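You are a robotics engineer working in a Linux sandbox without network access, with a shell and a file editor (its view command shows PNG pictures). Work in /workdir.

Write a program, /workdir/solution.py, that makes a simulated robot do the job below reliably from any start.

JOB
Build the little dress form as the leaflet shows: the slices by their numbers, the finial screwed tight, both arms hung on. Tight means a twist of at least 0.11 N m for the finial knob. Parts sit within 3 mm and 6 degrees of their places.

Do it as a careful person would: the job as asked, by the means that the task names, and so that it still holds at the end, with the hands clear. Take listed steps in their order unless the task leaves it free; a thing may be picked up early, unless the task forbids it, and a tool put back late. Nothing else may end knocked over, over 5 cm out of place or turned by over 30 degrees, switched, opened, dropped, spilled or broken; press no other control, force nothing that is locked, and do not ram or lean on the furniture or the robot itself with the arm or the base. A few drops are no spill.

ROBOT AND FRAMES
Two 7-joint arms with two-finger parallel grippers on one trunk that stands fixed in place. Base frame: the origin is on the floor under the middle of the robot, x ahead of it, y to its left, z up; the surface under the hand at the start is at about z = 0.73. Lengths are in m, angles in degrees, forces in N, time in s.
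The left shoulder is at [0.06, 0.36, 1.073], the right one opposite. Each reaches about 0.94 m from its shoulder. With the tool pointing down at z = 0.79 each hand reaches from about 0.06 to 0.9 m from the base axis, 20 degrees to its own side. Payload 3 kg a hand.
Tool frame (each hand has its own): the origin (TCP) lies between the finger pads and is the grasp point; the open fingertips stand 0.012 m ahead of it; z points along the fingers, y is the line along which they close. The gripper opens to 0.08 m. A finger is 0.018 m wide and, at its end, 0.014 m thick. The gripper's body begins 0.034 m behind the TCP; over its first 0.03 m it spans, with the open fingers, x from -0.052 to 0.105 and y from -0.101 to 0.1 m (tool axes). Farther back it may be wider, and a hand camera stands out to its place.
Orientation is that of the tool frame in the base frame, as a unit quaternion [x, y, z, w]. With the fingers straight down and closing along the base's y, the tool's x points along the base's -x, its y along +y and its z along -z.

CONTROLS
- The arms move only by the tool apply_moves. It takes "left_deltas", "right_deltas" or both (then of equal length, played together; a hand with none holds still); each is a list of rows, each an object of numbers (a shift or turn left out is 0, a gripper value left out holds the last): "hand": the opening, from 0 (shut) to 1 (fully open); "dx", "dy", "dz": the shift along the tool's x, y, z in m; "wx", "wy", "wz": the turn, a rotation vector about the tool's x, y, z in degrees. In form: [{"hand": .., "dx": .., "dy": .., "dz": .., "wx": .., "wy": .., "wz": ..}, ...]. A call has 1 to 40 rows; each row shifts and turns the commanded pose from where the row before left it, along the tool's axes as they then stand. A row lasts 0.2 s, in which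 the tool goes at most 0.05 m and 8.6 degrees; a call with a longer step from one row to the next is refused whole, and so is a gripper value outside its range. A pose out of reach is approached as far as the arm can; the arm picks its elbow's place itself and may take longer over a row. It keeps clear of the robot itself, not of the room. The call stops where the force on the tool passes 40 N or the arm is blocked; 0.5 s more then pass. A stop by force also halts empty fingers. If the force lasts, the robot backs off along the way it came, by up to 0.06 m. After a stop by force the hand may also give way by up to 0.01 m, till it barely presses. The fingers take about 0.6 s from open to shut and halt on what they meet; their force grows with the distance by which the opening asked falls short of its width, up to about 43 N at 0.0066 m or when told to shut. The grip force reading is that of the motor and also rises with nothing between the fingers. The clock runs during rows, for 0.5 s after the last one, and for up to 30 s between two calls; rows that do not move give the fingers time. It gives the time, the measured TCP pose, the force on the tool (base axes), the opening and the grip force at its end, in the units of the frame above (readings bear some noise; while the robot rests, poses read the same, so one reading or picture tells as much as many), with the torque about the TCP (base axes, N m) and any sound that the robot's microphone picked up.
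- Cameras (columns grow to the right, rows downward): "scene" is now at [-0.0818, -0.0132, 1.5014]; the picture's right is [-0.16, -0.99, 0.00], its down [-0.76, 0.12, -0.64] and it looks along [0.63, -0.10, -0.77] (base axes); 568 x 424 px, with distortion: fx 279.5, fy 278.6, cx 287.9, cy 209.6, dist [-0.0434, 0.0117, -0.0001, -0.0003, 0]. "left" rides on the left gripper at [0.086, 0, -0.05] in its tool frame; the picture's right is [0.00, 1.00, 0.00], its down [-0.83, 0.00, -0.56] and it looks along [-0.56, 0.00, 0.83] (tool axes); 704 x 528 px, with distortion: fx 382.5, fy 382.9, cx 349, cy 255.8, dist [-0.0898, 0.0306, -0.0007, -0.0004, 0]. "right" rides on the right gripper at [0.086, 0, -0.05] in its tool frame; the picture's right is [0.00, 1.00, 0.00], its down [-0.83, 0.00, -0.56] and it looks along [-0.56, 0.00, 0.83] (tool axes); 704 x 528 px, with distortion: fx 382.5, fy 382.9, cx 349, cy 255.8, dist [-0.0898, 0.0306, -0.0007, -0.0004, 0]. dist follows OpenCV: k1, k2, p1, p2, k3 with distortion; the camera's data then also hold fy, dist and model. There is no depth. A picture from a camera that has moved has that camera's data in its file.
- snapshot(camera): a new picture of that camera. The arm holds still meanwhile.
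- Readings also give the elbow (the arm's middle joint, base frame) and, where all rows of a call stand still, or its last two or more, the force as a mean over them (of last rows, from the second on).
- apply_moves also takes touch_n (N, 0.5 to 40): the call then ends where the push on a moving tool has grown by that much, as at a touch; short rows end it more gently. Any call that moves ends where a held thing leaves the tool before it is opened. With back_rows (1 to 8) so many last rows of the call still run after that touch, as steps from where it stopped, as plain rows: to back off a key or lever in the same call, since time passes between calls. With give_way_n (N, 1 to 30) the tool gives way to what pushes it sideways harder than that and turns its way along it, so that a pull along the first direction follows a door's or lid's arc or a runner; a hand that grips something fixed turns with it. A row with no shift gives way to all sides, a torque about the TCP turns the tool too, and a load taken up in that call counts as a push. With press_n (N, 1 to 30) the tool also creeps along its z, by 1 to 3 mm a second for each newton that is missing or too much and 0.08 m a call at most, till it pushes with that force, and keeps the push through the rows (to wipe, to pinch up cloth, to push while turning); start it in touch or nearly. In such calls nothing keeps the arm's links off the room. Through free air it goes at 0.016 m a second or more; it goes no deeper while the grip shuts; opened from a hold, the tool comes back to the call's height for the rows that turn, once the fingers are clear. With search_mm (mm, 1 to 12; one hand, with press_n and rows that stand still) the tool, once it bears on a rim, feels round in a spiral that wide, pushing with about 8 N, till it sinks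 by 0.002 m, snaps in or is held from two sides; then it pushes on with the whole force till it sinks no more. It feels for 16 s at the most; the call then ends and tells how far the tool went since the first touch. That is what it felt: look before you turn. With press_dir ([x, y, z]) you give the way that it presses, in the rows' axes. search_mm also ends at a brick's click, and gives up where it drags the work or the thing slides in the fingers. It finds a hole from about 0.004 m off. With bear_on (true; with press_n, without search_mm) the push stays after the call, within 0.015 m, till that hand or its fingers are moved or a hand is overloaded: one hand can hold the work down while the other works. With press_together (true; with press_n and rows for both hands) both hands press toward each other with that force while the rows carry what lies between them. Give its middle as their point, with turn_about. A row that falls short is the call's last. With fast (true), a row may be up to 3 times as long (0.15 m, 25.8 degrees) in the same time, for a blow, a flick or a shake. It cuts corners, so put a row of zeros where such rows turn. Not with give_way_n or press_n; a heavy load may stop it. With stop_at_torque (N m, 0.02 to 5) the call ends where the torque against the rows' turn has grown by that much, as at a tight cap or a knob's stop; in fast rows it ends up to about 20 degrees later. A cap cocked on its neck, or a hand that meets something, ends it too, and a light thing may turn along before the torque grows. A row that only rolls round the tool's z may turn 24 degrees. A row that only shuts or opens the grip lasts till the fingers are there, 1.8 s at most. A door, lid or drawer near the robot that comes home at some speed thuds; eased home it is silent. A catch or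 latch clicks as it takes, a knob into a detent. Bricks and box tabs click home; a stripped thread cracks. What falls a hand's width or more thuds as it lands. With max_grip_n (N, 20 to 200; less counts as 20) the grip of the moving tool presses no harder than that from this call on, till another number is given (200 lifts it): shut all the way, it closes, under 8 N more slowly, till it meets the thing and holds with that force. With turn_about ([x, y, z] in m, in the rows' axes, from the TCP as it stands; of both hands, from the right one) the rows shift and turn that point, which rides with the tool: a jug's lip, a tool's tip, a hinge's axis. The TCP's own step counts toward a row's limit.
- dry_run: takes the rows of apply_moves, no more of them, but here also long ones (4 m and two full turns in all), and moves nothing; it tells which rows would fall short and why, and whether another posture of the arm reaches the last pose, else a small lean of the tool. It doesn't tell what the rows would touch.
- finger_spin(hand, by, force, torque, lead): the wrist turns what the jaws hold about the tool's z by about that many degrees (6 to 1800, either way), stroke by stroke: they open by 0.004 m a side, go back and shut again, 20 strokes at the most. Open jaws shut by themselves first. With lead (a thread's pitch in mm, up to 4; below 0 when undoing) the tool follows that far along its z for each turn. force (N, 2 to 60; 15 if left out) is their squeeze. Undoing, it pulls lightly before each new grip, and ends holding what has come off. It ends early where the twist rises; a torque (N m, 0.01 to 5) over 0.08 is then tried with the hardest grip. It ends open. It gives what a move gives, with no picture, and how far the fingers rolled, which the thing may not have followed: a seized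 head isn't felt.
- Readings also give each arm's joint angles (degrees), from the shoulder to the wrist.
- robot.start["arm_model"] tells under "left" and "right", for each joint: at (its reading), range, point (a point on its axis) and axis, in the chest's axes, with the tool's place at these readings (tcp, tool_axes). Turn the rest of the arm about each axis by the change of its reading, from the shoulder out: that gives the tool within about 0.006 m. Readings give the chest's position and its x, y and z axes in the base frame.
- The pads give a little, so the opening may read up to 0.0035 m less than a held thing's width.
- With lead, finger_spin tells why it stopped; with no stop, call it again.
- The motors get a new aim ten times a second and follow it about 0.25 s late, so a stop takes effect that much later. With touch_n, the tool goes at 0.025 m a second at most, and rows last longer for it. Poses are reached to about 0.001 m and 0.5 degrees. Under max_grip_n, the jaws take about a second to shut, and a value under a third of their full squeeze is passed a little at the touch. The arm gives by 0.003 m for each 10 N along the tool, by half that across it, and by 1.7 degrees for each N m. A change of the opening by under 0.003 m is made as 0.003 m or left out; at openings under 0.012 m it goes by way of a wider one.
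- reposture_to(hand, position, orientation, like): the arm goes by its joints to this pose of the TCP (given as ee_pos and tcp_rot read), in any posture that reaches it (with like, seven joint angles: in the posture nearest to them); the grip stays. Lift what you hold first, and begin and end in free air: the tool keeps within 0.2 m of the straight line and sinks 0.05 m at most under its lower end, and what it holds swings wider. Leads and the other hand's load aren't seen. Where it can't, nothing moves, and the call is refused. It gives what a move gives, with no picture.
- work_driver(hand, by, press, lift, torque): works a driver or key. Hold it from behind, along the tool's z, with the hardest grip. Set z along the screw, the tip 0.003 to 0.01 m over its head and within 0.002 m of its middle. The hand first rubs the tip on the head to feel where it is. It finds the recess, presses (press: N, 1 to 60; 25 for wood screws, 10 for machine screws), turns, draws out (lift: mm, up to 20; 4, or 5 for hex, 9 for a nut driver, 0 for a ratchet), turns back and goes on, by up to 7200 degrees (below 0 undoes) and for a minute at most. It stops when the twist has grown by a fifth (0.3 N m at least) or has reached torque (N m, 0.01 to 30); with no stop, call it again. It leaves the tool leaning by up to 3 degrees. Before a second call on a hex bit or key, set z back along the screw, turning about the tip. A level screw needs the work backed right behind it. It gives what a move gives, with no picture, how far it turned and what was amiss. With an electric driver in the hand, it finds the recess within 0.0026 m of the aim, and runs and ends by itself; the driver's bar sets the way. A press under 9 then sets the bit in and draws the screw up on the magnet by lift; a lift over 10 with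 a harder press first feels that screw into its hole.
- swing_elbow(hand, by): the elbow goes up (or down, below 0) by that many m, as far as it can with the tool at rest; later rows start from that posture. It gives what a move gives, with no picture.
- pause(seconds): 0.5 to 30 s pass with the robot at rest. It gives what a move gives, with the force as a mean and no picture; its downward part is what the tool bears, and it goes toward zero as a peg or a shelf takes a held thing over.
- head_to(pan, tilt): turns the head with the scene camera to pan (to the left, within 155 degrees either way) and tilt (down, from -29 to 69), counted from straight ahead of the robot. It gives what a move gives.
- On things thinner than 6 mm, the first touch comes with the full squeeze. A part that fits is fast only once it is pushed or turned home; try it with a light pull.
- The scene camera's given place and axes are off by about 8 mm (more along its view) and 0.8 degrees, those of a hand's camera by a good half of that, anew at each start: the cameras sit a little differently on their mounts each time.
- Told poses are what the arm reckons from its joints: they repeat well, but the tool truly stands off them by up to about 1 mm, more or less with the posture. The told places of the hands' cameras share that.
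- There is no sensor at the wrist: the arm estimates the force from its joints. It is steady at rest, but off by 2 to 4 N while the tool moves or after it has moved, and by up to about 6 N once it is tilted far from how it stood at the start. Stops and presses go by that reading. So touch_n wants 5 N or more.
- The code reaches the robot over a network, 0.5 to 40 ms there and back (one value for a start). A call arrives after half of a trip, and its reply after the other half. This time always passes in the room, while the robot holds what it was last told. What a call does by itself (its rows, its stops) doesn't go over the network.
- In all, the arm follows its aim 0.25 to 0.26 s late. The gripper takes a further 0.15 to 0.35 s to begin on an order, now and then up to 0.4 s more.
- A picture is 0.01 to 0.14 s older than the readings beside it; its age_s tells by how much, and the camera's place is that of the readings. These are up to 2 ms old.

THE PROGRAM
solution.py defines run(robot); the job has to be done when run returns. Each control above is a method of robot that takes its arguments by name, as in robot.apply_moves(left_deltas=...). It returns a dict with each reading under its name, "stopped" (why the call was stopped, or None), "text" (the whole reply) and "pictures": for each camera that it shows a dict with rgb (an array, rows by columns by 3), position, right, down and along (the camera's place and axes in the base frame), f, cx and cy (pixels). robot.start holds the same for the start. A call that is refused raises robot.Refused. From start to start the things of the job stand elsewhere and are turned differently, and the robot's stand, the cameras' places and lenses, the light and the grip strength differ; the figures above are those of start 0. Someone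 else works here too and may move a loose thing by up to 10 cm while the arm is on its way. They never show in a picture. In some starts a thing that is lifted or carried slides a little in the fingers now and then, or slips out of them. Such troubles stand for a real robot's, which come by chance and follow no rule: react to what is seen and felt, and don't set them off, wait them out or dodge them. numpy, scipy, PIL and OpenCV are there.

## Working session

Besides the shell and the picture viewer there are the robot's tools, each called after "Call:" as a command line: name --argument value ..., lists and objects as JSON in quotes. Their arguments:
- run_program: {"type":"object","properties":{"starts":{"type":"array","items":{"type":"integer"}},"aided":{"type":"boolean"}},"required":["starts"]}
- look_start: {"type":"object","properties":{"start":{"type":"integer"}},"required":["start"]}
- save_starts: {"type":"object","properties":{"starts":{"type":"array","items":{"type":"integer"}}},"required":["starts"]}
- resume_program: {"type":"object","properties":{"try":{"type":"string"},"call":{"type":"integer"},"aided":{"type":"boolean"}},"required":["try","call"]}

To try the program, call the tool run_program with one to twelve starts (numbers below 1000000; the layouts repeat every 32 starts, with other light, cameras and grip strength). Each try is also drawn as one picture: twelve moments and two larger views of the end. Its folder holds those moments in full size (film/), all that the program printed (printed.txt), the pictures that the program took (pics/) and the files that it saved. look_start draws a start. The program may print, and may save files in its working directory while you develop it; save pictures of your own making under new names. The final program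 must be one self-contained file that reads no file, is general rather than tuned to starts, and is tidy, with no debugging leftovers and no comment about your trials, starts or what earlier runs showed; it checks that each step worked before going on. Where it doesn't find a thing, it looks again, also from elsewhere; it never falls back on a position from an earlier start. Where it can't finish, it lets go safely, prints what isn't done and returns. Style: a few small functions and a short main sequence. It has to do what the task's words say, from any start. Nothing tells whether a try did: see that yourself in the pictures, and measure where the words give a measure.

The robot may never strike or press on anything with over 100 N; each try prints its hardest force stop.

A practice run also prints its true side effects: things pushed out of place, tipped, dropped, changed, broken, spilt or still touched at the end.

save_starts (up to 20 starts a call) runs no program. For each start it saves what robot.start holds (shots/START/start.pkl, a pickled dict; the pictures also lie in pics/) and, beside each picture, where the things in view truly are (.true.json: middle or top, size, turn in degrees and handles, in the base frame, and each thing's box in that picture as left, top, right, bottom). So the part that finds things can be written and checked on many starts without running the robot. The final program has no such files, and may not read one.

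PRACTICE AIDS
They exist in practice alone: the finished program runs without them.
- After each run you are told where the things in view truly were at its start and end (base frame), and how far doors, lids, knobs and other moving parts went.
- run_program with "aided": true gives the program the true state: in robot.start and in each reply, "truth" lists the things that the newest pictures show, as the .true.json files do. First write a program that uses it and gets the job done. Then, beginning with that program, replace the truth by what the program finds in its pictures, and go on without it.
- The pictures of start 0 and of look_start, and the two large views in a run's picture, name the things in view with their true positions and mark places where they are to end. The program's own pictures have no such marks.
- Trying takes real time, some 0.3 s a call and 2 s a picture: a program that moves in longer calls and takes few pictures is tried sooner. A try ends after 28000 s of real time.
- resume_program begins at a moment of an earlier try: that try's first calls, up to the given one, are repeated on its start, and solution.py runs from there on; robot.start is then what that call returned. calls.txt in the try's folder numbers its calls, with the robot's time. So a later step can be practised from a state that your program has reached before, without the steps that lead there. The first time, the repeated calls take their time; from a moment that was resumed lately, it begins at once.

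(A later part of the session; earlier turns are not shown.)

```bash
cd /workdir; cat src/h_plan.py
```

```text
# ---------------------------------------------------------------- choosing grips

# Where the parts belong, seen from the stand, in the leaflet's order; the finial at the start of its thread.
THREAD = 0.006
SEATS = {"stand": UPRIGHT, **{name: shift(z=0.075 + 0.02 * i) for i, name in enumerate(SLICES)}}
SEATS.update(neck=shift(z=0.235), disc=shift(z=0.261), finial=shift(z=0.2656 + THREAD))
SEATS.update({arm: turn("z", 180 * i) @ shift(0.037, 0, 0.235) for i, arm in enumerate(ARMS)})
HOVER, PLAY, STROKE, EMPTY, LOOSE = 0.045, 0.014, 0.06, 0.004, 1.5

# pose: the tool as seen from the part; exact: firm enough to fit the part with.
Grip = namedtuple("Grip", "pose width cost exact")
Reach = namedtuple("Reach", "hand grip pose joints cost")


def pinches(centre, width, yaws, tilts=(0,), depths=(0,), cost=0.0, side=UPRIGHT, asides=(0,)):
    """Grips across a part at a centre (mm), from above or another side, tilted about their closing line."""
    origin = shift(*np.multiply(centre, MM)) @ side
    return [Grip(origin @ turn("z", yaw) @ DOWN @ turn("y", tilt) @ shift(aside * MM, 0, -depth * MM),
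                 width * MM, cost + abs(tilt) / 60 + (depth - depths[0]) / 20 + abs(aside) / 5, cost < LOOSE)
            for yaw, tilt, depth, aside in itertools.product(yaws, tilts, depths, asides)]


def slice_grips(number):
    """Grips across a slice from above and from below, and on its pegs."""
    front, back = OUTLINES[number - 1:number + 1, 1:].max(0)
    grips, y, width, below = [], (back - front) / 2, front + back, range(144, 217, 18)
    for x, cost in ((0, 0.5), (-18, LOOSE), (18, LOOSE)):
        grips += pinches((x, y, 10), width, (0, 180), range(-21, 36, 7), (4.5, 8.5), cost)
        grips += pinches((x, y, 10), width, (0, 180), below, (5, 9, 12), cost + LOOSE)
    for roll, x in itertools.product((-20, 20), (0, -18, 18)):
        grips += pinches((x, y, 10), width + 3, (0, 180), below, (2, 6), LOOSE + 0.8 + abs(x) / 18, turn("x", roll))
    x, width = (0, 12) if number == len(SLICES) else (0.9, 37.5)
    grips += pinches((x, 0, 35.6), width, (90, 270), (-50, 50), cost=2 * LOOSE)
    if number == len(SLICES):
        return (grips + pinches((0, 0, 25), 12, (0, 180), depths=(8,))
                + pinches((0, 0, 25), 12, (90, 270), depths=(8,), cost=0.4))
    return (grips + pinches((x, 0, 24), width, (90, 270), depths=(9,))
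            + pinches((14, 0, 27), 11.3, range(0, 360, 20), range(-40, 41, 20), (6, 9), LOOSE + 0.5))


def arm_grips():
    """Grips on an arm's cap from above, across its limb, and on its cap from the sides."""
    grips = pinches((22, 0, 4), 22, (0, 180), range(-50, 51, 10))
    for roll, z in itertools.product(range(0, 360, 10), (-25, -45, -70)):
        side = turn("z", roll) @ turn("y", 90)
        grips += pinches((25.5, 0, z), 21.5 + z / 17, (0, 180), range(-20, 41, 20), (4.5, 8, 11), LOOSE, side)
    for side in ON_SIDE:
        grips += pinches((0, 0, -2.5), 27, (0, 180), range(-20, 41, 20), (6, 9), LOOSE + 1, side)
    return grips


def finial_end_grips():
    """Grips along and aslant a finial that lies on its side, level or with its foot down."""
    centre, grips = (0, 0, 14.5), []
    for side in (turn("y", 90), turn("y", 102.5)):
        grips += pinches(centre, 29, (90, 270), (0,), (7, 10), LOOSE + 1.5, side)
        grips += pinches(centre, 27, range(0, 360, 15), range(-40, 41, 20), (3, 8), LOOSE + 3, side, (0, -5, 5))
    return grips


GRIPS = {name: slice_grips(i + 1) for i, name in enumerate(SLICES)}
GRIPS["stand"] = (pinches((0, 1.5, 71.5), 55, (0, 180), range(-30, 31, 15))
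                  + pinches((0.9, 0, 82), 37.5, (90, 270), (-20, 0, 20), (6, 8.5), 1))
GRIPS["neck"] = (pinches((0, 0, 14), 30, (0,), range(-90, 91, 15), (0, 3, 8))
                 + pinches((0, 0, 20), 40, (90, 270), range(-15, 46, 15), (3, 7), LOOSE + 1.5, turn("y", 90))
                 + pinches((0, 0, 13.5), 38, [yaw for yaw in range(0, 360, 15) if abs(wrap(yaw, 90)) > 20],
                           range(-40, 41, 20), (3, 8), LOOSE + 3, turn("y", 90)))
GRIPS["disc"] = (pinches((0, 0, 2.3), 28.7, (0,), (-15, 0, 15), (6, 10.4))
                 + pinches((0, 0, 15.8), 28.7, (0,), (-20, 20, 30, 40), cost=LOOSE))
GRIPS["finial"] = pinches((0, 0, 15.5), 22, (0,), range(-90, 91, 10), (0, 3, 6, 10)) + finial_end_grips()
GRIPS.update(dict.fromkeys(ARMS, arm_grips()))


def way_to(name, pose):
    """The poses through which a part comes down to a place."""
    aside = shift(0.025 if name in ARMS and pose[2, 2] > 0.9 else 0)
    return [shift(z=HOVER) @ pose @ aside, shift(z=HOVER / 2) @ pose, pose]


def backed(tool):
    return tool @ shift(z=-HOVER)


def twins(name, pose):
    """The poses in which a part looks the same."""
    if name not in ROUND:
        return [pose]
    level = heading(pose[2, :2]) + 180 if abs(pose[2, 2]) < 0.9 else 0
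    return [pose @ turn("z", level + yaw) for yaw in range(0, 360, 15)]


class Site:
    """A place where a part lies or is to lie, in any of some poses, and the ways a hand can hold it there."""

    def __init__(self, room, name, poses, margin=0.4 * MM):
        self.room, self.name, self.poses, self.margin, self.known = room, name, poses, margin, {}
        shape = SHAPES[name]
        self.others = room.obstacles(apply(poses[0], shape.middle), [name])
        self.obstacles = np.r_[self.others, np.c_[apply(poses[0], shape.points), np.zeros(len(shape.points))]]

    def reach(self, hand, grip):
        """The easiest way for the hand to hold the part here with the grip, or None."""
        key = hand.side, grip.pose.tobytes()
            outward = unit((self.poses[0][:3, 3] - hand.shoulder) * (1, 1, 0))
            poses = sorted(self.poses, key=lambda pose: ((pose @ grip.pose)[:3, [0, 2]].T @ outward) @ (0.3, -1))
            self.known[key] = next(filter(None, (self.attempt(hand, grip, pose) for pose in poses)), None)

    def admits(self, hand, postures):
        return self.room.arm_clearance(hand.forward(postures[-1]), self.others) > max(5 * MM, 7 * self.margin)

    def attempt(self, hand, grip, pose):
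        tool = pose @ grip.pose
        wrist = norm(tool[:3, 3] - WRIST[2] * tool[:3, 2] - hand.shoulder)
        if tool[2, 2] > 0.1 or abs(tool[2, 1]) > 0.45 or wrist > 0.8 or norm(tool[:2, 3] - hand.shoulder[:2]) < 0.17:
            return None
        tools, boxes = [step @ grip.pose for step in way_to(self.name, pose)], hand_boxes(min(grip.width + PLAY, 0.08))
        stations = zip(tools[::-1] + tools[:1], [boxes] * 3 + [hand_boxes(0.08)])
        if any(self.room.hand_clearance(*station, self.obstacles) < self.margin for station in stations):
            return None
        joints, strain = hand.postures(tools, functools.partial(self.admits, hand))
        if joints is None:
            return None
        crowding = max(0, 1 - self.room.hand_clearance(tools[-1], HAND_BODY, self.others) / 0.015)
        return Reach(hand, grip, pose, joints[0], strain / 2 + crowding + angle(tools[0][:3, 2], -UP) / 60)


def cheapest(*sites, suits=lambda grip: True):
    """The best way to hold a part at the first of the sites with a grip that also serves at the others."""
    room, name, best = sites[0].room, sites[0].name, (np.inf, None)
    for grip in sorted(filter(suits, GRIPS[name]), key=lambda grip: grip.cost):
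        for hand in room.hands if grip.cost < best[0] else ():
            reaches = list(itertools.takewhile(bool, (site.reach(hand, grip) for site in sites)))
            cost = grip.cost + sum(reach.cost for reach in reaches) + room.wariness(name, hand, grip)
            if len(reaches) == len(sites) and cost < best[0]:
                best = cost, reaches
    return best[1]


def exact(grip):
    return grip.exact


def lying(room, name):
    """The site where a part is now."""
    return Site(room, name, twins(name, room.places[name]))


def on_edge(name, pose):
    return name in SLICES and abs(pose[2, 1]) > 0.8


def free_spots(room, name, berth):
    """Places on the board that leave a berth around a part, the handiest first."""
    shape, here = SHAPES[name], room.places[name][:3, 3]
    spots = apply(room.board, block(np.arange(-0.1, 0.101, 0.01), np.arange(-0.38, 0.381, 0.01), (0,)))
    left = cdist(spots[:, :2], room.obstacles(without=[name])[:, :2]).min(1) - norm(shape.corners[:, :2], axis=1).max()
    spans = np.array([norm((spots - hand.shoulder)[:, :2], axis=1) for hand in room.hands])
    cost = norm(spots - here, axis=1) / 5 + np.maximum(abs(spans - 0.55) - 0.17, 0).sum(0) - left.clip(None, 0.05)
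    if name != "stand":
        cost += np.maximum(0.2 - norm(spots - room.places["stand"][:3, 3], axis=1), 0)
    chosen = []
    for index in np.argsort(cost):
        if left[index] > berth and len(chosen) < 12 and all(norm(spots[index] - spot) > 0.035 for spot in chosen):
            chosen.append(spots[index])
    return chosen


def stopovers(room, name, margin=0.4 * MM):
    """Sites on the board where a part can be put down, upright or as it lies; a slice on edge, leaning a little."""
    rest = min(KINDS[name][1], key=lambda rest: angle(rest[2, :3], room.places[name][2, :3]))
    if on_edge(name, rest):
        ways = [turn("x", 20 * rest[2, 1])]
    else:
        ways = [rest] if name in ARMS or rest is UPRIGHT else [UPRIGHT, rest]
    lies = [turn("z", yaw) @ way for way in ways
            for yaw in range(0, 1 if name in ROUND and way is UPRIGHT else 360, 30)]
    for spot, lie in itertools.product(free_spots(room, name, 0.012), lies):
        yield Site(room, name, twins(name, settled(SHAPES[name], shift(*spot) @ lie, room.board)), margin)


def go_together(first, second):
    """Whether both hands can have hold of a part with these grips."""
    boxes = hand_boxes(first.width + PLAY)
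    points = np.concatenate([block(*np.linspace(*corners, 8).T) for corners in hand_boxes(second.width + PLAY)])
    return box_distance(boxes, apply(inv(first.pose) @ second.pose, points)).min() > 6 * MM


def plan_fetch(start, goal):
    """How to take a part up for the goal; if it is overturned, also the grips for the other hand to take it over."""
    direct, room, options = cheapest(start, goal, suits=exact), goal.room, []
    if direct or start.name in ROUND or start.poses[0][2, 2] > 0.7:
        return direct and (direct[0], [])
    for hand, grip in itertools.product(room.hands, GRIPS[start.name]):
        reach = start.reach(hand, grip)
        takers = [taker for taker in filter(exact, GRIPS[start.name])
                  if reach and goal.reach(room.other(hand), taker) and go_together(grip, taker)]
        if takers:
            options.append((grip.cost + reach.cost + room.wariness(start.name, hand, grip), (reach, takers)))
    return min(options, key=lambda option: option[0], default=(0, None))[1]


def plan_stopover(room, name, goal):
    """How to take a part up and put it down on the board where it can be gripped for the goal."""
    start = lying(room, name)
    for site in stopovers(room, name) if cheapest(start) else ():
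        reaches = cheapest(start, site)
        if reaches and plan_fetch(Site(goal.room, name, site.poses), goal):
            return reaches


def pushes(room, name):
    """The directions in which a part can be pushed, the best first: a slice on edge over, else to more room."""
    pose, obstacles, options = room.places[name], room.obstacles(without=[name]), []
    points, tall = apply(pose, SHAPES[name].sparse), obstacles[obstacles[:, 2] > BOARD_Z + 0.05]
    for yaw in range(0, 360, 15):
        way = STROKE * turn("z", yaw)[:3, 0]
        end = points.mean(0) + way
        outside = (abs(apply(inv(room.board), end)[:2]) - (0.1, 0.38)).clip(0).sum()
        berth = min(0.17, norm((tall[:, :3] - end)[:, :2], axis=1).min())
        gain = -way @ pose[:3, 2] if on_edge(name, pose) else berth - outside
        if min((cdist(points + share * way, obstacles[:, :3]) - obstacles[:, 3]).min() for share in (0.5, 1)) > 0:
            options.append((gain - 0.03 * room.tried[name, yaw // 45], yaw))
    return [yaw for _, yaw in sorted(options, reverse=True)]


def plan_push(room, name):
    """How shut fingers can push a part: the hand, its posture, the direction and the tool's way."""
    site, boxes = lying(room, name), hand_boxes(0)
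    points = apply(room.places[name], SHAPES[name].points)
    middle, low, high = points.mean(0), points[:, 2].min(), points[:, 2].max()
    height = high - 0.012 if on_edge(name, room.places[name]) else low + 2 * MM
    for yaw, stroke, tilt, facing in itertools.product(pushes(room, name), (STROKE, STROKE / 2),
                                                       range(0, 61, 20), range(0, 360, 30)):
        way, tool = turn("z", yaw)[:3, 0], turn("z", yaw + facing) @ DOWN @ turn("y", tilt)
        tips = apply(tool, box_corners(boxes[len(HAND_BODY)::2]))
        behind = middle + way * (np.min((points - middle) @ way) - np.max(tips @ way) - 5 * MM)
        tool = shift(*behind[:2], height - tips[:, 2].min()) @ tool
        tools = [shift(z=HOVER) @ tool, tool, shift(*way * stroke / 2) @ tool, shift(*way * (stroke + 5 * MM)) @ tool]
        stations = zip(tools, [site.obstacles] * 2 + [site.others] * 2)
        if all(room.hand_clearance(tool, boxes, things) > MM for tool, things in stations):
            for hand in room.hands:
                joints = hand.postures(tools, lambda q: site.admits(hand, q) and site.admits(hand, q[:2]))[0]
                if joints is not None:
                    return hand, joints[0], yaw, tools
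    raise Trouble("no grip is found for the " + name)


def plan_meeting(room, hand, ways):
    """Where the hand can hold its part over the board while the other's tool goes one of some ways.

    The ways are as seen from the part. Gives the postures of the hand and of the other, and the number of the way.
    """
    hands, obstacles, holder = (hand, room.other(hand)), room.obstacles(), inv(hand.hold)
    turns = Rotation.random(2000, random_state=0).as_matrix()
    pointing = [(0.4, -0.65 * either.sign, -0.65) for either in hands]
    ease = np.array([turns @ holder[:3, 2] @ pointing[0] + turns @ way[0][:3, 2] @ pointing[1] for way in ways])
    for height, x, y in itertools.product((0.2, 0.3, 0.42), (0.0, -0.07), (0.2, -0.2, 0.1, -0.1, 0)):
        for index, lie in zip(*np.unravel_index(np.argsort(-ease, axis=None)[:40], ease.shape)):
            pose = shift(*apply(room.board, (x, y * hand.sign, height)))
            pose[:3, :3] = turns[lie]
            found = [either.postures([pose @ tool for tool in way])
                     for either, way in zip(hands, ([holder, backed(holder)], ways[index]))]
            if max(strain for _, strain in found) < 2.5:
                frames = [[either.forward(q) for q in joints] for either, (joints, _) in zip(hands, found)]
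                if (min(room.posture_clearance(each, 0.08, obstacles) for each in frames[0] + frames[1]) > 0.02
                        and room.arm_clearance(frames[0][0], arm_balls(frames[1][-1], 0.08)) > 0.02
                        and room.arm_clearance(frames[1][-1], arm_balls(frames[0][0], 0.08)) > 0.02):
                    return found[0][0][0], found[1][0][0], index
    raise Trouble("the hands cannot meet")


def side_views(room, hand, seat):
    """The safe postures in which the hand's camera looks at a seat from the form's front or back, the best first."""
    obstacles, options = np.r_[room.obstacles(), room.other_arm(hand)], []
    for side, aside, roll in itertools.product((90, -90), (0, 15, -15, 30, -30), range(0, 360, 30)):
        camera = seat @ turn("z", side + aside) @ turn("y", 98) @ turn("z", roll) @ shift(z=-0.29)
        joints, strain = hand.postures([camera @ inv(MOUNT)])
        if joints is not None and room.posture_clearance(hand.forward(joints[0]), 0.08, obstacles) > 0.035:
            options.append((strain + abs(aside) / 10, joints[0]))
    return [joints for _, joints in sorted(options, key=lambda option: option[0])]


def built_up_to(room, part, stand):
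    """The room as it will be when a part's turn has come, with the stand at that pose."""
    future, earlier = copy.copy(room), list(SEATS)[:list(SEATS).index(part)]
    future.places = {**room.places, **{name: stand @ SEATS[name] for name in earlier}}
    return future


def serves(room, stand):
    """Whether both arms could be hung on, with room to spare, with the stand at that pose."""
    future = built_up_to(room, ARMS[0], stand)
    trips = ([Site(future, arm, [pose], 2 * MM) for pose in (stand @ SEATS[arm], room.places[arm])] for arm in ARMS)
    return all(cheapest(*sites, suits=exact) for sites in trips)


def plan_stand(room):
    """How to bring the stand within reach."""
    stand, start = room.places["stand"], lying(room, "stand")
    for berth, yaw in itertools.product((0.03, 0.01), (0, 25, -25, 50, -50, 75, -75)):
        for spot in free_spots(room, "stand", berth)[:5]:
            pose = placed(stand @ turn("z", yaw), spot)
            reaches = cheapest(start, Site(room, "stand", [pose]))
            if reaches and serves(room, pose):
                return reaches
    raise Trouble("there is no place within reach for the stand")
```

```bash
cd /workdir; cat src/j_carry.py
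```

```text
# ---------------------------------------------------------------- taking parts up and putting them down

def see_hold(hand, view):
    """Notes how the part sits in the fingers; False if it is not seen there."""
    if hand.gap < EMPTY:
        return False
    squashed, across, end_on = hand.squashed(), hand.pose[:3, 1], hand.load in ARMS and hand.grip.exact
    steady = judge(hand.load, squashed, [view], (0.5, 0.5, 0.5, 1, 1, 1), 5, trust=0.5 + 0.3 * end_on, squeeze=across)
    slid = steady if end_on and steady[0] >= SEEN else refit(hand.load, squashed, [view], squeeze=across)
    rating, pose = slid if slid[0] > steady[0] + 0.05 else steady
    if rating >= SEEN:
        hand.hold = inv(hand.pose) @ unstretched(pose, SHAPES[hand.load].middle)
        view.screens.append((SHAPES[hand.load], pose))
    return rating >= SEEN


def check_hold(hand):
    """A picture that shows the part in the fingers."""
    view = hand.look()
    if not see_hold(hand, view):
        raise Trouble("the %s is not in the fingers" % hand.load)
    return view


def straddle(hand, grip, way):
    """Brings the open fingers down the way."""
    hand.fingers(grip.width + PLAY)
    hand.move(way[0])
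    if not hand.move(*way[1:], rest=2, touch_n=8) and apart(hand.pose, way[-1]) > 2 * MM:
        hand.move(*way[1::-1])
        raise Trouble("the fingers met something")


def draw_in(room, hand):
    """Brings a part that can roll toward the middle of the board while it is still low."""
    depth, obstacles = apply(inv(room.board), hand.aim[:3, 3])[0], np.r_[room.obstacles(), room.other_arm(hand)]
    margin = np.clip(room.clearance(hand, hand.joints, obstacles) - MM, 5 * MM, 0.02)
    for short, aside in itertools.product((0, 0.04, 0.08), sorted(np.linspace(-0.25, 0.25, 11), key=abs)):
        tool = room.board @ shift(np.sign(depth) * short - depth, aside, 0.01) @ inv(room.board) @ hand.aim
        for joints in hand.akin(hand.joints, tool) if abs(depth) > short + 0.03 else ():
            if all(room.clearance(hand, q, obstacles) > margin for q in np.linspace(hand.joints, joints, 15)):
                return hand.assume(joints)


def take(room, name, reach):
    """Grips a part and lifts it; False if it turns out to lie elsewhere."""
    hand, grip = reach.hand, reach.grip
    room.tried[name, hand.side, grip.pose.tobytes()] += 1
    hand.fingers(0.08)
    approach(room, hand, reach.joints)
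    if not spot(room, name, [hand.look()], hand.board, 0.06):
        hunt(room, name)
        return False
    reach = lying(room, name).reach(hand, grip)
    if not reach or apart(hand.forward(reach.joints)[2], hand.pose) > 0.04:
        return False
    way = [pose @ grip.pose for pose in way_to(name, reach.pose)]
    straddle(hand, grip, way)
    hand.fingers(0, max_grip_n=200 if name == "stand" else 30)
    hand.load, hand.hold, hand.grip = name, inv(hand.pose) @ reach.pose, grip
    hand.move(*way[1::-1])
    check_hold(hand)
    if name in ROUND:
        draw_in(room, hand)
    return True


def clings(hand):
    """Whether the part that was let go has stayed on a finger."""
    view, play = hand.look(), (hand.gap - hand.grip.width) / 2
    return any(judge(hand.load, hand.pose @ shift(y=y) @ hand.hold, [view], (2, 2, 2, 3, 3, 3), 10)[0] >= SEEN
               for y in (-play, play))


def release(room, hand, way, wipes=()):
    """Lets go of the part where it is, and draws back along the way.

    wipes: how much lower the fingers may go, one try after the other, to wipe off a part that clings to them.
    """
    start, room.places[hand.load] = hand.aim, hand.pose @ hand.hold
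    hand.fingers(min(hand.grip.width, hand.gap + 6 * MM) + PLAY)
    hand.move(*way, step=0.01)
    for lower in (*wipes, None):
        if not clings(hand):
            break
        if lower is None:
            raise Trouble("the %s clings to a finger" % hand.load)
        hand.move(start, touch_n=6)
        hand.fingers(hand.gap + 9 * MM)
        hand.move(shift(z=-lower) @ start, step=2 * MM, touch_n=12)
        hand.move(*way, step=0.01)
    hand.load = None
    hand.fingers(0.08)


def put_down(room, reach):
    """Sets the part down; one that has slid in the fingers, on its lowest corner."""
    hand, name = reach.hand, reach.hand.load
    approach(room, hand, reach.joints)
    see_hold(hand, hand.look())
    tool = inv(hand.hold) if apart(inv(hand.hold), reach.grip.pose) < 0.01 else reach.grip.pose
    way = [pose @ tool for pose in way_to(name, reach.pose)]
    held, lying_there = (apply(pose, SHAPES[name].corners)[:, 2].min() for pose in (way[2] @ hand.hold, reach.pose))
    hand.move(way[1])
    hand.move(shift(z=lying_there - held - 1.5 * MM) @ way[2], touch_n=6)
    release(room, hand, way[1::-1], (4 * MM, 7 * MM))
    room.places[name] = reach.pose


def move_part(room, name, start, goal):
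    if take(room, name, start):
        put_down(room, goal)


def push(room, name):
    hand, joints, yaw, way = plan_push(room, name)
    room.tried[name, yaw // 45] += 1
    hand.fingers(0)
    approach(room, hand, joints)
    hand.move(*way, touch_n=8)
    hand.move(shift(z=HOVER) @ hand.aim)
    hunt(room, name)


def relocate(room, name, goal):
    """Carries a part to where it can be gripped for the goal, or else gives it a push."""
    reaches = plan_stopover(room, name, goal)
    if reaches:
        move_part(room, name, *reaches)
    else:
        push(room, name)


def meet(room, hand, ways):
    """Brings the held part and the other hand to the start of one of some ways; gives its number."""
    own, others, index = plan_meeting(room, hand, ways)
    approach(room, hand, own)
    travel(room, room.other(hand), others)
    return index


def hand_over(room, hand, grips):
    """Passes the held part on to the other hand, which takes it with one of the grips."""
    other, name = room.other(hand), hand.load
    grip = grips[meet(room, hand, [[backed(grip.pose), grip.pose] for grip in grips])]
    check_hold(hand)
    view = other.look()
    view.screens += hand.finger_shapes()
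    rating, pose = judge(name, hand.pose @ hand.hold, [view], (2, 2, 2, 1, 1, 1), 12, trust=0.5)
    pose = pose if rating >= SEEN else hand.pose @ hand.hold
    straddle(other, grip, [backed(pose @ grip.pose), pose @ grip.pose])
    other.fingers(0, max_grip_n=30)
    if other.gap < grip.width / 2:
        other.fingers(grip.width + PLAY)
        other.move(backed(other.pose))
        raise Trouble("the other hand did not get hold of the " + name)
    release(room, hand, [backed(hand.pose)])
    other.load, other.hold, other.grip = name, inv(other.pose) @ pose, grip
    park(room, hand)
    check_hold(other)
    return other


def fetch(room, name, goals):
    """Takes a part up with a grip that can bring it to one of the goals; gives the hand."""
    for _ in range(6):
        goal = Site(room, name, goals)
        reach, takers = plan_fetch(lying(room, name), goal) or (None, None)
        if not reach:
            relocate(room, name, goal)
        elif take(room, name, reach):
            return hand_over(room, reach.hand, takers) if takers else reach.hand
    raise Trouble("the %s could not be taken up" % name)


def set_aside(room, hand):
    """Frees a hand: puts down what it holds, or looks for what it has lost."""
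    name = hand.load
    hand.fingers(0)
    if hand.gap < EMPTY:
        room.places[name], hand.load = settled(SHAPES[name], hand.pose @ hand.hold, room.board), None
        hand.fingers(0.08)
        return hunt(room, name)
    if name in ARMS and hand.grip.exact:
        room.places[name] = room.board @ HOLDERS[name]
    back, elsewhere = [Site(room, name, twins(name, room.places[name]), -3 * MM)], stopovers(room, name, -2 * MM)
    sites = itertools.chain(back, elsewhere) if name in ARMS and hand.grip.exact else itertools.chain(elsewhere, back)
    reach = next(filter(None, (site.reach(hand, hand.grip) for site in sites)), None)
    if not reach:
        raise Trouble("there is no place to put the %s down" % name)
    put_down(room, reach)
```

```bash
cd /workdir; cat src/k_build.py src/l_main.py
```

```text
# ---------------------------------------------------------------- building

CARRIERS = {**dict(zip(list(SEATS)[1:], SEATS)), "finial": "neck", **dict.fromkeys(ARMS, "shoulder")}
RIMS = {"neck": 3 * MM, "disc": 8 * MM, "finial": 1.5 * MM, **dict.fromkeys(ARMS, 6.5 * MM)}
TWIST = 0.2


def seats(room, name):
    """The poses in which a part can sit on the form."""
    seat = room.places[CARRIERS[name]] @ inv(SEATS[CARRIERS[name]]) @ SEATS[name]
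    return [seat @ turn("z", yaw) for yaw in range(0, 360, 90)] if name == "neck" else twins(name, seat)


def sight(room, name, view, yaws=(0,)):
    """Notes just where a part of the form is; the neck, if it shows too faintly, by the disc on it."""
    spread, others = (2, 2, 1, 0.1, 0.1, 0.1 if name in ROUND else 2), room.things(name)
    rating, pose = best_of(judge(name, room.places[name] @ turn("z", yaw), [view], spread, 12, others, 0.6)
                           for yaw in yaws)
    if rating < SEEN and name == "neck" and "disc" in room.mounted:
        rating, pose = judge("neck with disc", room.places[name], [view], spread, 12, room.things(name, "disc"), 0.6)
    if rating < SEEN:
        raise Trouble("the %s is not seen on the form" % name)
    room.places[name] = placed(turn("z", heading(pose[:3, 0])), pose[:3, 3])


def find_form(room):
    """Looks whether the form has been moved, by its topmost oval part."""
    name = [part for part in room.mounted if part == "stand" or part in SLICES][-1]
    last = room.places[name]
    views, board = look_around(room, last[:3, 3])
    if judge(name, last, views, (2, 2, 1, 1, 1, 4), 10, room.things(name), 0.5)[0] < SEEN:
        level = placed(board, np.r_[last[:2, 3], board[2, 3] + SEATS[name][2, 3]])
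        rating, pose = search(name, views, grid_around(level, 0.15, 0.15), level)
        if rating >= SEEN:
            yaw = wrap(heading(pose[:3, 0]) - heading(last[:3, 0]), 180)
            now = placed(last @ turn("z", yaw), np.r_[pose[:2, 3], last[2, 3]])
            room.places.update({part: now @ inv(last) @ room.places[part] for part in room.mounted})


def see_from_side(room, hand):
    """Notes how the arm sits in the fingers, as the other hand's camera sees it beside the shoulder."""
    view, shoulder, axes = room.other(hand).look(), room.places["shoulder"], room.places["shoulder"][:3, :3]
    view.screens += hand.finger_shapes()
    held = best_of(judge(hand.load, hand.pose @ turn("y", tilt) @ hand.hold, [view], (4, 0.3, 4, 0.5, 5, 0.5), 16,
                         room.things(), 0.5, axes=axes) for tilt in (0, -8, 8, -16, 16))
    seen = judge("shoulder", shoulder, [view], (2, 0.3, 2, 0.1, 0.1, 0.1), 12, room.things("shoulder"), 0.5, axes=axes)
    if min(held[0], seen[0]) >= SEEN:
        hand.hold = inv(hand.pose) @ shoulder @ inv(seen[1]) @ held[1]


def watch(room, hand, seat):
    """Brings an arm over its seat under the eye of the other hand, since it hides its peg from its own."""
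    other, start = room.other(hand), hand.aim
    for joints in side_views(room, other, seat)[:8]:
        with contextlib.suppress(Trouble):
            travel(room, other, joints)
            break
    for pose in way_to(hand.load, seat)[:2]:
        hand.move(pose @ inv(hand.hold))
        see_from_side(room, hand)
    try:
        park(room, other)
    except Trouble:
        hand.move(start)
        park(room, other)


def vantage(room, hand, name):
    """A pose near the hand's present one from which it sees much of a part of the form, past what it holds."""
    view, obstacles, options = check_hold(hand), room.obstacles(), []
    for far, yaw, up in itertools.product((0.035, 0, 0.07), range(0, 360, 45), (0.02, 0)):
        step = shift(*far * turn("z", heading(view.pose[:3, 1]) + yaw)[:3, 0] + up * UP)
        joints = hand.postures([hand.aim, step @ hand.aim])[0]
        if joints is not None and room.posture_clearance(hand.forward(joints[1]), hand.gap, obstacles) > 5 * MM:
            others = [(shape, inv(step) @ pose) for shape, pose in room.things(name)]
            options.append((len(view.outline(SHAPES[name], inv(step) @ room.places[name], others)[0]), step @ hand.aim))
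    return next((pose for count, pose in options if count >= 0.8 * best_of(options)[0]), hand.aim)


def line_up(room, hand):
    """Holds the part just over its seat, looking at both; gives the seat and the tool's way to it."""
    name = hand.load
    site = Site(room, name, seats(room, name), -MM)
    reach = site.reach(hand, hand.grip._replace(pose=inv(hand.hold))) or site.reach(hand, hand.grip)
    if not reach:
        raise Trouble("the %s cannot be brought to its seat" % name)
    approach(room, hand, reach.joints)
    if name not in ARMS:
        hand.move(vantage(room, hand, CARRIERS[name]))
    sight(room, CARRIERS[name], check_hold(hand))
    seat = min(seats(room, name), key=lambda seat: apart(seat, reach.pose))
    if name in ARMS:
        watch(room, hand, seat)
    else:
        hand.move(*(pose @ inv(hand.hold) for pose in way_to(name, seat)[:2]))
        check_hold(hand)
    way = [pose @ inv(hand.hold) for pose in way_to(name, seat)]
    hand.move(way[1], rest=2)
    return seat, way


def drop_on(hand, way):
    """Loosens the grip at the tips of the pegs, so that the squashed slice springs back and slides down."""
    hand.move(shift(z=5.5 * MM) @ way[2], step=2 * MM, rest=2, touch_n=6)
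    hand.fingers(hand.grip.width + 2 * MM)
    hand.move(shift(z=-3 * MM) @ way[2], step=2 * MM, touch_n=7)
    hand.move(shift(z=3 * MM) @ hand.aim)


def push_on(hand, way):
    """Lowers the part, and feels for the way in if it stops on the rim; True if it went in."""
    hand.move(shift(z=-2 * MM) @ way[2], step=2 * MM, touch_n=6)
    if (hand.pose - way[2])[2, 3] > RIMS[hand.load]:
        slanted = {"press_dir": (-hand.pose[2, :3]).tolist()} if angle(hand.pose[:3, 2], -UP) > 4 else {}
        hand.move(rest=4, press_n=10, search_mm=2, **slanted)
    return (hand.pose - way[2])[2, 3] <= RIMS[hand.load]


def fit_on(room, hand):
    """Puts the held part on the form and lets go; gives its seat."""
    for _ in range(3):
        if hand.load == "neck":
            find_socket(room, hand)
        seat, way = line_up(room, hand)
        if hand.load in SLICES:
            drop_on(hand, way)
        if hand.load in SLICES or push_on(hand, way):
            release(room, hand, way[1::-1])
            return seat
        hand.move(*way[1::-1])
    raise Trouble("the %s does not find its way in" % hand.load)


def find_socket(room, hand):
    """Notes how the neck's square socket is turned in the fingers; the other hand's camera looks at it."""
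    meet(room, hand, [[turn("z", yaw) @ turn("x", 12) @ turn("z", roll) @ shift(z=-0.19) @ inv(MOUNT)]
                      for yaw in range(0, 360, 45) for roll in range(0, 360, 45)])
    view, ring = room.other(hand).look(), lathe(*[(radius, 0) for radius in (6.5, 7.2, 7.9, 8.6)], count=72) * MM
    pose = fit(SHAPES["neck"], hand.squashed(), [view], (3, 3, 3, 1, 1, 1), 10, squeeze=hand.pose[:3, 1])[0]
    brightness = view.sample(view.project(apply(pose, ring))).sum(1)
    squareness = brightness @ np.exp(4j * np.arctan2(ring[:, 1], ring[:, 0])) / brightness.sum()
    if abs(squareness) < 0.1:
        raise Trouble("the neck's socket is not seen")
    yaw = turn("z", np.angle(squareness, deg=True) / 4)
    hand.hold, hand.grip = hand.hold @ yaw, hand.grip._replace(pose=inv(yaw) @ hand.grip.pose)


def is_seated(room, name, seat, hand):
    """Sees whether a part sits at its seat: from above, and in doubt from the side, as an arm needs it."""
    views, middle = [], apply(seat, SHAPES[name].middle)
    outward = heading(middle - hand.shoulder)
    broadside = outward + wrap(heading(seat[:3, 1]) - outward, 180)
    for yaw in (None, broadside, outward)[name in ARMS:]:
        views += [hand.look()] if yaw is None else look_from(room, hand, middle, 0.2, yaw, 40)
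        rating, pose = refit(name, seat, views, screens=room.things(name)) if views else (0, None)
        if rating >= SEEN:
            skew = max(angle(pose[:3, axis], seat[:3, axis]) for axis in ((2,) if name in ROUND else (0, 2)))
            seated = (abs(pose - seat)[:3, 3] < (4 * MM, 4 * MM, 2 * MM)).all() and skew < 5
            room.places[name] = seat if seated else pose
            if seated or (rating > CERTAIN and skew > 8):
                return seated
    return False


def mount(room, name):
    """Fetches a part and fits it to the form."""
    if name in room.begun:
        hunt(room, name)
    room.begun.add(name)
    if name in ARMS:
        straighten(room)
    hand = fetch(room, name, seats(room, name))
    if not is_seated(room, name, fit_on(room, hand), hand):
        raise Trouble("the %s did not go into its place" % name)
    room.mounted.append(name)


def come_over(room, name, **options):
    """Brings an open hand over a round part of the form, with room to spare around the fingers if that can be had."""
    roomy = Site(room, name, twins(name, room.places[name]), 3 * MM)
    reaches = cheapest(roomy, **options) or cheapest(lying(room, name), **options)
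    if not reaches:
        raise Trouble("the %s is out of reach" % name)
    reaches[0].hand.fingers(0.08)
    approach(room, reaches[0].hand, reaches[0].joints)
    return reaches[0]


def tighten(room):
    """Screws the finial down till the twist is reached."""
    hand, grip, pose, _, _ = come_over(room, "finial", suits=lambda grip: grip.cost == 0)
    sight(room, "neck", hand.look())
    seat = placed(pose, seats(room, "finial")[0][:3, 3] - THREAD * UP)
    way = [shift(z=2 * MM) @ step @ grip.pose for step in way_to("finial", seat)]
    straddle(hand, grip, way)
    for _ in range(6):
        tight = hand.spin(by=1800, lead=1, torque=TWIST)
        hand.move(placed(hand.pose, way[0 if tight else 2][:3, 3]))
        if tight:
            break
    if not (tight and is_seated(room, "finial", seat, hand)):
        raise Trouble("the finial did not go down tight")


def slack(room, hand, yaws):
    """The shift and the turn that would bring the shoulder squarely over the stand; None if it is there."""
    sight(room, "shoulder", hand.look(), yaws)
    # The close look at the bare stand is the most exact one, as long as the stand has stayed there.
    bare, shoulder = hand.board @ room.bare_stand, room.places["shoulder"]
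    stand = bare if apart(bare, room.places["stand"]) < 6 * MM else room.places["stand"]
    way, twist = (stand - shoulder)[:3, 3] * (1, 1, 0), wrap(heading(stand[:3, 0]) - heading(shoulder[:3, 0]))
    return (way, twist) if norm(way) > 1.2 * MM or abs(twist) > 1.2 else None


def straighten(room):
    """The slices shift and wind up within the play of their pegs; brings them back in line by the neck."""
    hand, grip, pose, _, _ = come_over(room, "neck")
    error = slack(room, hand, range(-20, 21, 5))
    if error:
        straddle(hand, grip, [step @ grip.pose for step in way_to("neck", placed(pose, seats(room, "neck")[0][:3, 3]))])
        hand.fingers(0, max_grip_n=20)
        for _ in range(5):
            (way, twist), axis, start = error, room.places["shoulder"][:3, 3], hand.aim
            # Turned too far and back, a wound-up stack shares the turn out among its joints.
            yaws = np.r_[0:abs(twist) + 13:3, abs(twist) + np.r_[12:-1:-3]] if abs(twist) > 6 else [abs(twist)]
            hand.move(*(shift(*way) @ about(axis, turn("z", np.sign(twist) * yaw)) @ start for yaw in yaws))
            room.places["shoulder"] = shift(*way) @ room.places["shoulder"] @ turn("z", twist)
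            error = slack(room, hand, (-5, 0, 5))
            if not error:
                break
        hand.fingers(grip.width + PLAY)
        hand.move(shift(z=HOVER) @ hand.pose, step=0.01)
    if error and abs(error[1]) > 3:
        raise Trouble("the slices stay twisted")


# ---------------------------------------------------------------- the job

def place_stand(room):
    """Has a close look at the stand, and moves it if the arms could not be hung on where it is."""
    for _ in range(4):
        top = apply(room.places["stand"], SEATS["hem"][:3, 3])
        hand = min(room.hands, key=lambda hand: norm(top - hand.shoulder))
        views = look_from(room, hand, top, 0.17, heading(top - hand.shoulder), 55)
        if not spot(room, "stand", views, hand.board, 0.15):
            hunt(room, "stand")
        elif serves(room, room.places["stand"]):
            room.bare_stand = inv(hand.board) @ room.places["stand"]
            room.mounted.append("stand")
            return
        else:
            move_part(room, "stand", *plan_stand(room))
    raise Trouble("the stand could not be brought within reach")


def make_room(room):
    """Moves the parts that could not be taken straight to the form, while that is not yet in the way."""
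    stand = room.places["stand"]
    for name in (*SLICES, *ROUND):
        for _ in range(3):
            nearer = shift(*0.012 * (unit((room.places[name] - stand)[:3, 3]) + UP)) @ stand
            future = built_up_to(room, name, stand)
            start, goal = lying(built_up_to(room, name, nearer), name), Site(future, name, seats(future, name))
            reaches = not plan_fetch(start, goal) and plan_stopover(room, name, goal)
            if not reaches:
                break
            move_part(room, name, *reaches)


def free_hands(room):
    for hand in room.hands:
        if hand.load:
            set_aside(room, hand)
        hand.fingers(0.08)


def persist(room, step):
    """Does a step; after trouble, frees the hands, looks at the form and starts the step afresh."""
    for attempt in range(ATTEMPTS):
        try:
            if attempt:
                free_hands(room)
            if attempt > 1 and room.mounted:
                find_form(room)
            return step(room)
        except (Trouble, room.robot.Refused) as trouble:
            print("Trouble:", trouble)
    raise Trouble("no attempt worked")


def stand_clear(room):
    free_hands(room)
    approach(room, room.hands[0], room.hands[0].rest)


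def mounting(*names):
    return {"mounting the " + name: functools.partial(mount, name=name) for name in names}


ATTEMPTS = 6
STEPS = {"finding the parts": survey, "placing the stand": place_stand, "making room around the stand": make_room,
         **mounting(*SLICES, "neck", "disc", "finial"), "tightening the finial": tighten,
         **mounting(*ARMS), "straightening the form": straighten}


def run(robot):
    room, undone = Room(robot), list(STEPS)
    with contextlib.suppress(Trouble):
        while undone:
            persist(room, STEPS[undone[0]])
            undone.pop(0)
    with contextlib.suppress(Trouble):
        persist(room, stand_clear)
    print("Not done: " + ", ".join(undone) if undone else "The dress form is built.")
```

```bash
cd /workdir; cat src/g_room.py src/i_look.py
```

```text
# ---------------------------------------------------------------- keeping clear of things

def box(xs, ys, zs):
    """The low and the high corner."""
    return np.array([xs, ys, zs], float).T * MM


HAND_BODY = np.array([box((-26, 26), (-105, 105), (-60, -32)), box((-35, 35), (-106, 106), (-115, -54)),
                      box((-55, 0), (-25, 25), (-110, -46)), box((0, 80), (-10, 10), (-100, -48)),
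                      box((68, 108), (-20, 20), (-72, -31))])
SIDE_ROOM = 0.65


def hand_boxes(gap):
    inner = gap / 2 / MM
    finger = np.array([box((-9.3, 9.3), (inner, inner + 15), (-8, 12.1)),
                       box((-12, 12), (inner + 5, inner + 29), (-36, -8))])
    return np.concatenate([HAND_BODY, finger, finger * (1, -1, 1)])


def box_corners(boxes):
    return np.concatenate([block(*corners.T) for corners in boxes])


def box_distance(boxes, points):
    (low, high), points = boxes.transpose(1, 2, 0)[..., None], np.ascontiguousarray(points.T)[:, None]
    return np.sqrt(np.square(np.minimum(np.maximum(points, low), high) - points).sum(0).min(0))


# Along the forearm, which bulges to one side: how far to that side, how far back from the wrist, and the radius.
FOREARM_BALLS = MM * np.array([(0, 0, 68), (75, 0, 68), (75, 60, 60), (45, 120, 70),
                               (20, 180, 75), (0, 250, 75), (0, 320, 85)])


def link_balls(elbow, wrist, tool):
    """Balls (centre and radius) that cover the arm from its elbow to its hand."""
    forearm = wrist[:3, 3] + FOREARM_BALLS[:, :2] @ (wrist[:3, 1], -elbow[:3, 2])
    flange = apply(tool, np.outer((-0.14, -0.19, -0.24), UP))
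    centres = np.r_[apply(elbow, [(0, -0.055, 0), (0, 0.055, 0)]), forearm, flange]
    return np.c_[centres, np.r_[0.085, 0.085, FOREARM_BALLS[:, 2], 0.06, 0.065, 0.06]]


def arm_balls(frames, gap):
    """Balls that cover an arm and its hand."""
    points = apply(frames[2], np.concatenate([block(*np.linspace(*corners, 4).T) for corners in hand_boxes(gap)]))
    return np.r_[link_balls(*frames), np.c_[points, np.full(len(points), 0.008)]]


def shape_balls(shape, pose):
    return np.c_[apply(pose, shape.sparse), np.full(len(shape.sparse), shape.cell / 2 + MM)]


class Room:
    """Where things are, and how the arms get about between them."""

    def __init__(self, robot):
        self.robot, self.hands = robot, [Hand(robot, "left"), Hand(robot, "right")]
        self.places, self.mounted, self.begun, self.tried = {}, [], set(), Counter()
        self.board, self.floor, self.bare_stand = shift(0.6, 0, BOARD_Z), 1.0, None

    def other(self, hand):
        return self.hands[hand is self.hands[0]]

    def wariness(self, name, hand, grip):
        """What counts against a grip that has been tried before."""
        return self.tried[name, hand.side, grip.pose.tobytes()] / 2

    def things(self, *without):
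        """The shapes and poses of the things that no hand holds."""
        without = [*without, *(hand.load for hand in self.hands)]
        return [(SHAPES[name], pose) for name, pose in self.places.items() if name not in without]

    def obstacles(self, focus=None, without=()):
        """Balls that cover the things that no hand holds, finely near the focus."""
        found = [np.zeros((0, 4))]
        for shape, pose in self.things(*without):
            balls = shape_balls(shape, pose)
            if focus is not None:
                fine = np.c_[apply(pose, shape.points), np.full(len(shape.points), min(shape.spacing, 2 * MM))]
                balls = np.r_[fine[norm(fine[:, :3] - focus, axis=1) < 0.06],
                              balls[norm(balls[:, :3] - focus, axis=1) > 0.055]]
            found.append(balls)
        return np.concatenate(found)

    def other_arm(self, hand):
        """Balls that cover the other arm and what it holds."""
        other = self.other(hand)
        balls = arm_balls(other.forward(other.joints), other.gap)
        return np.r_[balls, shape_balls(SHAPES[other.load], other.pose @ other.hold)] if other.load else balls

    def hand_clearance(self, tool, boxes, obstacles):
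        """How far boxes that ride with the tool stay from the obstacles, the table and the wall."""
        corners = apply(inv(self.board) @ tool, box_corners(boxes))
        off_board = (abs(corners[:, :2]) > SHAPES["board"].box[1, :2] + 3 * MM).any(1)
        height = corners[:, 2] + BOARD_Z - self.floor + off_board * (BOARD_Z - TABLE_Z)
        near = obstacles[norm(obstacles[:, :3] - tool[:3, 3], axis=1) < 0.2 + obstacles[:, 3]]
        return min(height.min(), SIDE_ROOM - abs(corners[:, 1]).max(),
                   np.min(box_distance(boxes, apply(inv(tool), near[:, :3])) - near[:, 3], initial=0.05))

    def arm_clearance(self, frames, obstacles):
        balls = link_balls(*frames)
        room = np.minimum(balls[:, 2] - self.floor, SIDE_ROOM + 0.02 - abs(apply(inv(self.board), balls[:, :3])[:, 1]))
        free = np.min(cdist(balls[:, :3], obstacles[:, :3]) - obstacles[:, 3], axis=1, initial=1)
        return (np.minimum(room, free) - balls[:, 3]).min()

    def posture_clearance(self, frames, gap, obstacles):
        return min(self.hand_clearance(frames[2], hand_boxes(gap), obstacles), self.arm_clearance(frames, obstacles))

    def clearance(self, hand, joints, obstacles):
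        """How far an arm in some posture, and what it holds, stay from everything."""
        frames = hand.forward(joints)
        load = self.hand_clearance(frames[2] @ hand.hold, SHAPES[hand.load].boxes, obstacles) if hand.load else 1
        return min(load, self.posture_clearance(frames, hand.gap, obstacles))

    def peril(self, name, tool):
        """How far a part could roll if it fell from the tool: off the table's front or, less bad, behind the board."""
        x, _, height = apply(inv(self.board), tool[:3, 3])
        return max(0, TABLE_FRONT + abs(x) + 0.06 + height * (0.4 if name in ROUND else 0.1)) * (1 if x < 0 else 0.5)

    def route(self, hand, goal):
        """Postures by which the arm gets to the goal posture, clear of everything."""
        clearance = functools.partial(self.clearance, hand, obstacles=np.r_[self.obstacles(), self.other_arm(hand)])

        @functools.cache
        def toll(a, b):
            """The length of a stage, and much more where a load that fell could be lost."""
            perils = [self.peril(hand.load, hand.forward(joints)[2]) for joints in np.linspace(a, b, 5) if hand.load]
            return span(a, b) * (1 + 10 * sum(perils)) + 0.05 * (a != b)

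        @functools.cache
        def clear(a, b, margin):
            for joints in np.linspace(a, b, int(span(a, b) / 0.02) + 2):
                if clearance(joints) < min(margin, *(least + 0.1 * span(joints, end) for end, least in ends.items())):
                    return False
            return True

        start, goal = tuple(hand.joints), tuple(goal)
        ends = {end: min(clearance(end) * np.array([0.6, 1]) - 2 * MM).clip(None, 0.012) for end in (start, goal)}
        for sprinkled, margin in ((0, 0.025), (50, 0.025), (50, 0.012)):
            outs = [[end] + [tuple(joints) for joints in hand.raised(end, sprinkled)] for end in (start, goal)]
            paths = [(start, first, *middle, last, goal) for first, last in itertools.product(*outs)
                     for middle in ((), (tuple(hand.rest),))]
            for path in sorted(paths, key=lambda path: sum(map(toll, path, path[1:]))):
                if (clear(*path[:2], ends[start]) and clear(*path[-2:], ends[goal])
                        and all(clear(a, b, margin) for a, b in zip(path[1:-2], path[2:-1]))):
                    return [np.array(b) for a, b in zip(path, path[1:]) if a != b]
        raise Trouble("the %s arm has no free way" % hand.side)


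# ---------------------------------------------------------------- getting about and looking

RACK = shift(0.1, -0.355) @ turn("z", 90)
HOLDERS = {"disc": shift(-0.115, 0, 0.0085),
           **{arm: RACK @ turn("z", 180 * i) @ shift(0.037, 0, 0.095) for i, arm in enumerate(ARMS)}}
# For the left hand: a point of the board, and the camera's distance, yaw and pitch.
OUTLOOKS = (((0, 0.33), 0.36, 0, 65), ((0, 0.08), 0.36, -10, 65), ((-0.05, 0.12), 0.29, -80, 48),
            ((-0.1, 0.2), 0.27, 0, 88), ((-0.07, 0.3), 0.29, 80, 52))
STRIDES = (55,) * 6 + (150,)


def travel(room, hand, joints):
    """Takes the arm to a posture by a free way."""
    for goal in room.route(hand, joints):
        for via in np.linspace(hand.joints, goal, int(np.max(abs(goal - hand.joints) / STRIDES)) + 2)[1:]:
            hand.assume(via)


def park(room, hand):
    if span(hand.joints, hand.rest) > 0.05:
        travel(room, hand, hand.rest)


def approach(room, hand, joints):
    """Takes the arm to a posture with the other one parked; if that is shut in, this one makes way first."""
    try:
        park(room, room.other(hand))
    except Trouble:
        park(room, hand)
        park(room, room.other(hand))
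    travel(room, hand, joints)


def outlook(room, hand, point, distance, yaw, pitch):
    """A posture, if there is a safe one, in which the hand's camera looks at the point."""
    tool = turn("z", yaw) @ turn("y", pitch - 55.8) @ DOWN
    tool = placed(tool @ MOUNT, point) @ shift(z=-distance) @ inv(MOUNT)
    joints = hand.postures([tool])[0]
    if joints is not None and room.posture_clearance(hand.forward(joints[0]), 0.08, room.obstacles()) > 0.02:
        return joints[0]


def look_from(room, hand, point, distance, yaw, pitch):
    """Pictures of a point (one or none), from that side or one near it."""
    for further, aside in itertools.product((0, 0.06), (0, 20, -20, 45, -45)):
        joints = outlook(room, hand, point, distance + further, yaw + aside, pitch)
        if joints is not None:
            approach(room, hand, joints)
            return [hand.look()]
    return []


def look_over_board(room, hand, aside=0):
    hand.fingers(0.08)
    views = []
    for (x, y), distance, yaw, pitch in OUTLOOKS:
        point = apply(room.board, (x, y * hand.sign, 0))
        views += look_from(room, hand, point, distance, yaw * hand.sign + aside, pitch)
    return views


def look_over_room(room):
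    """Finds the board and the leaflet with the head's camera."""
    for pan, tilt in ((0, 48), (-12, 42), (12, 55)):
        room.robot.head_to(pan=pan, tilt=tilt)
        picture = room.robot.snapshot(camera="scene")["pictures"]["scene"]
        view = View(picture, told_pose(picture))
        board = find_board([view])
        if board is not None:
            room.board = fit(SHAPES["board"], board, [view], (20, 20, 1, 0.1, 0.1, 2))[0]
            view.cast = colour_cast([view], room.board)
            rating, room.places["leaflet"] = find_leaflet(view, room.board)
            if rating > 0.5:
                return
    raise Trouble("the board and the leaflet are not seen")


def set_cameras_right(room):
    """Corrects the hands' cameras by the board's grid; gives their pictures of it."""
    views = [look_over_board(room, hand) for hand in room.hands]
    board = find_board(sum(views, []))
    if board is None:
        raise Trouble("the work board is not seen")
    for hand, own in zip(room.hands, views):
        error, hand.board = calibrate(own, board)
        hand.mount, hand.cast = hand.mount @ error, colour_cast(own, hand.board)
        for view in own:
            view.cast = hand.cast
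    left, right = (hand.board for hand in room.hands)
    if apart(left, right) > 6 * MM:
        raise Trouble("the hands' cameras do not agree")
    room.board = left @ screw(unscrew(inv(left) @ right) / 2)
    return sum(views, [])


def survey(room):
    """Finds everything on the table."""
    for hand in room.hands:
        park(room, hand)
    look_over_room(room)
    room.floor, told = BOARD_Z + 0.11, room.board
    views = set_cameras_right(room)
    room.floor = BOARD_Z
    room.places["leaflet"] = refit_leaflet(room.board @ inv(told) @ room.places["leaflet"], views)
    for name, holder in {"rack": RACK, **HOLDERS}.items():
        room.places[name] = room.board @ holder
    doubtful = [name for name in SEATS if not spot(room, name, views, room.board) or name == "finial"]
    for name in doubtful:
        hunt(room, name)


def aloft(pose):
    return pose[2, 3] > BOARD_Z + 0.06


def spot(room, name, views, board, within=None):
    """Notes where the pictures show a part: where it was or on its holder, else nearby or anywhere on the table."""
    shape, last, others = SHAPES[name], room.places.get(name), room.things(name)
    rating, pose = 0, None
    for known in (last, room.board @ HOLDERS[name] if name in HOLDERS else None):
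        if known is not None and rating < CERTAIN:
            close = nearest(views, apply(known, shape.middle))
            fits = [judge(name, way, close, (3, 3, 1, 2, 2, 5), 10, others) for way in lookalikes(name, known)]
            if best_of(fits)[0] < CERTAIN and aloft(known):
                fits.append(refit(name, known, close, others))
            rating, pose = best_of([(rating, pose), *fits])
    if rating < CERTAIN:
        area = (grid_around(placed(board, np.r_[last[:2, 3], board[2, 3]]), within, within) if within
                else grid_around(board @ shift(0.08), 0.28, 0.6))
        rating, pose = best_of([(rating, pose), search(name, views, area, board, others)])
    if rating >= SEEN and name == "finial":
        pose = laid_down(name, rating, pose, nearest(views, apply(pose, shape.middle)), board, others)
    if rating >= SEEN:
        room.places[name] = at_rest(shape, pose, room.board) if name == "disc" else pose
    return rating >= SEEN


def look_around(room, point):
    """Pictures of a point from two sides, and the board's pose as that hand reckons it."""
    hand = min(room.hands, key=lambda hand: norm(point - hand.shoulder))
    hand.fingers(0.08)
    outward = heading(point - hand.shoulder)
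    return [view for aside in (-50, 50) for view in look_from(room, hand, point, 0.28, outward + aside, 65)], hand.board


def hunt(room, name):
    """Looks for a part from more and more places: at and under its last place, on the form, all over the table."""
    last = room.places.get(name)
    if last is not None:
        for point in (apply(last, SHAPES[name].middle), np.r_[last[:2, 3], BOARD_Z])[not aloft(last):]:
            if spot(room, name, *look_around(room, point), 0.2):
                return
    if room.mounted and name not in ARMS:
        top = room.mounted[-1]
        room.places[name] = shift(z=0.02) @ room.places[top]
        views, board = look_around(room, room.places[top][:3, 3])
        if spot(room, name, views, shift(z=SEATS[top][2, 3] + SHAPES[top].box[1, 2]) @ board, 0.05):
            return
    room.places.pop(name, None)
    for aside in (30, -30):
        if spot(room, name, [view for hand in room.hands for view in look_over_board(room, hand, aside)], room.board):
            return
    raise Trouble("the %s is not found" % name)
```

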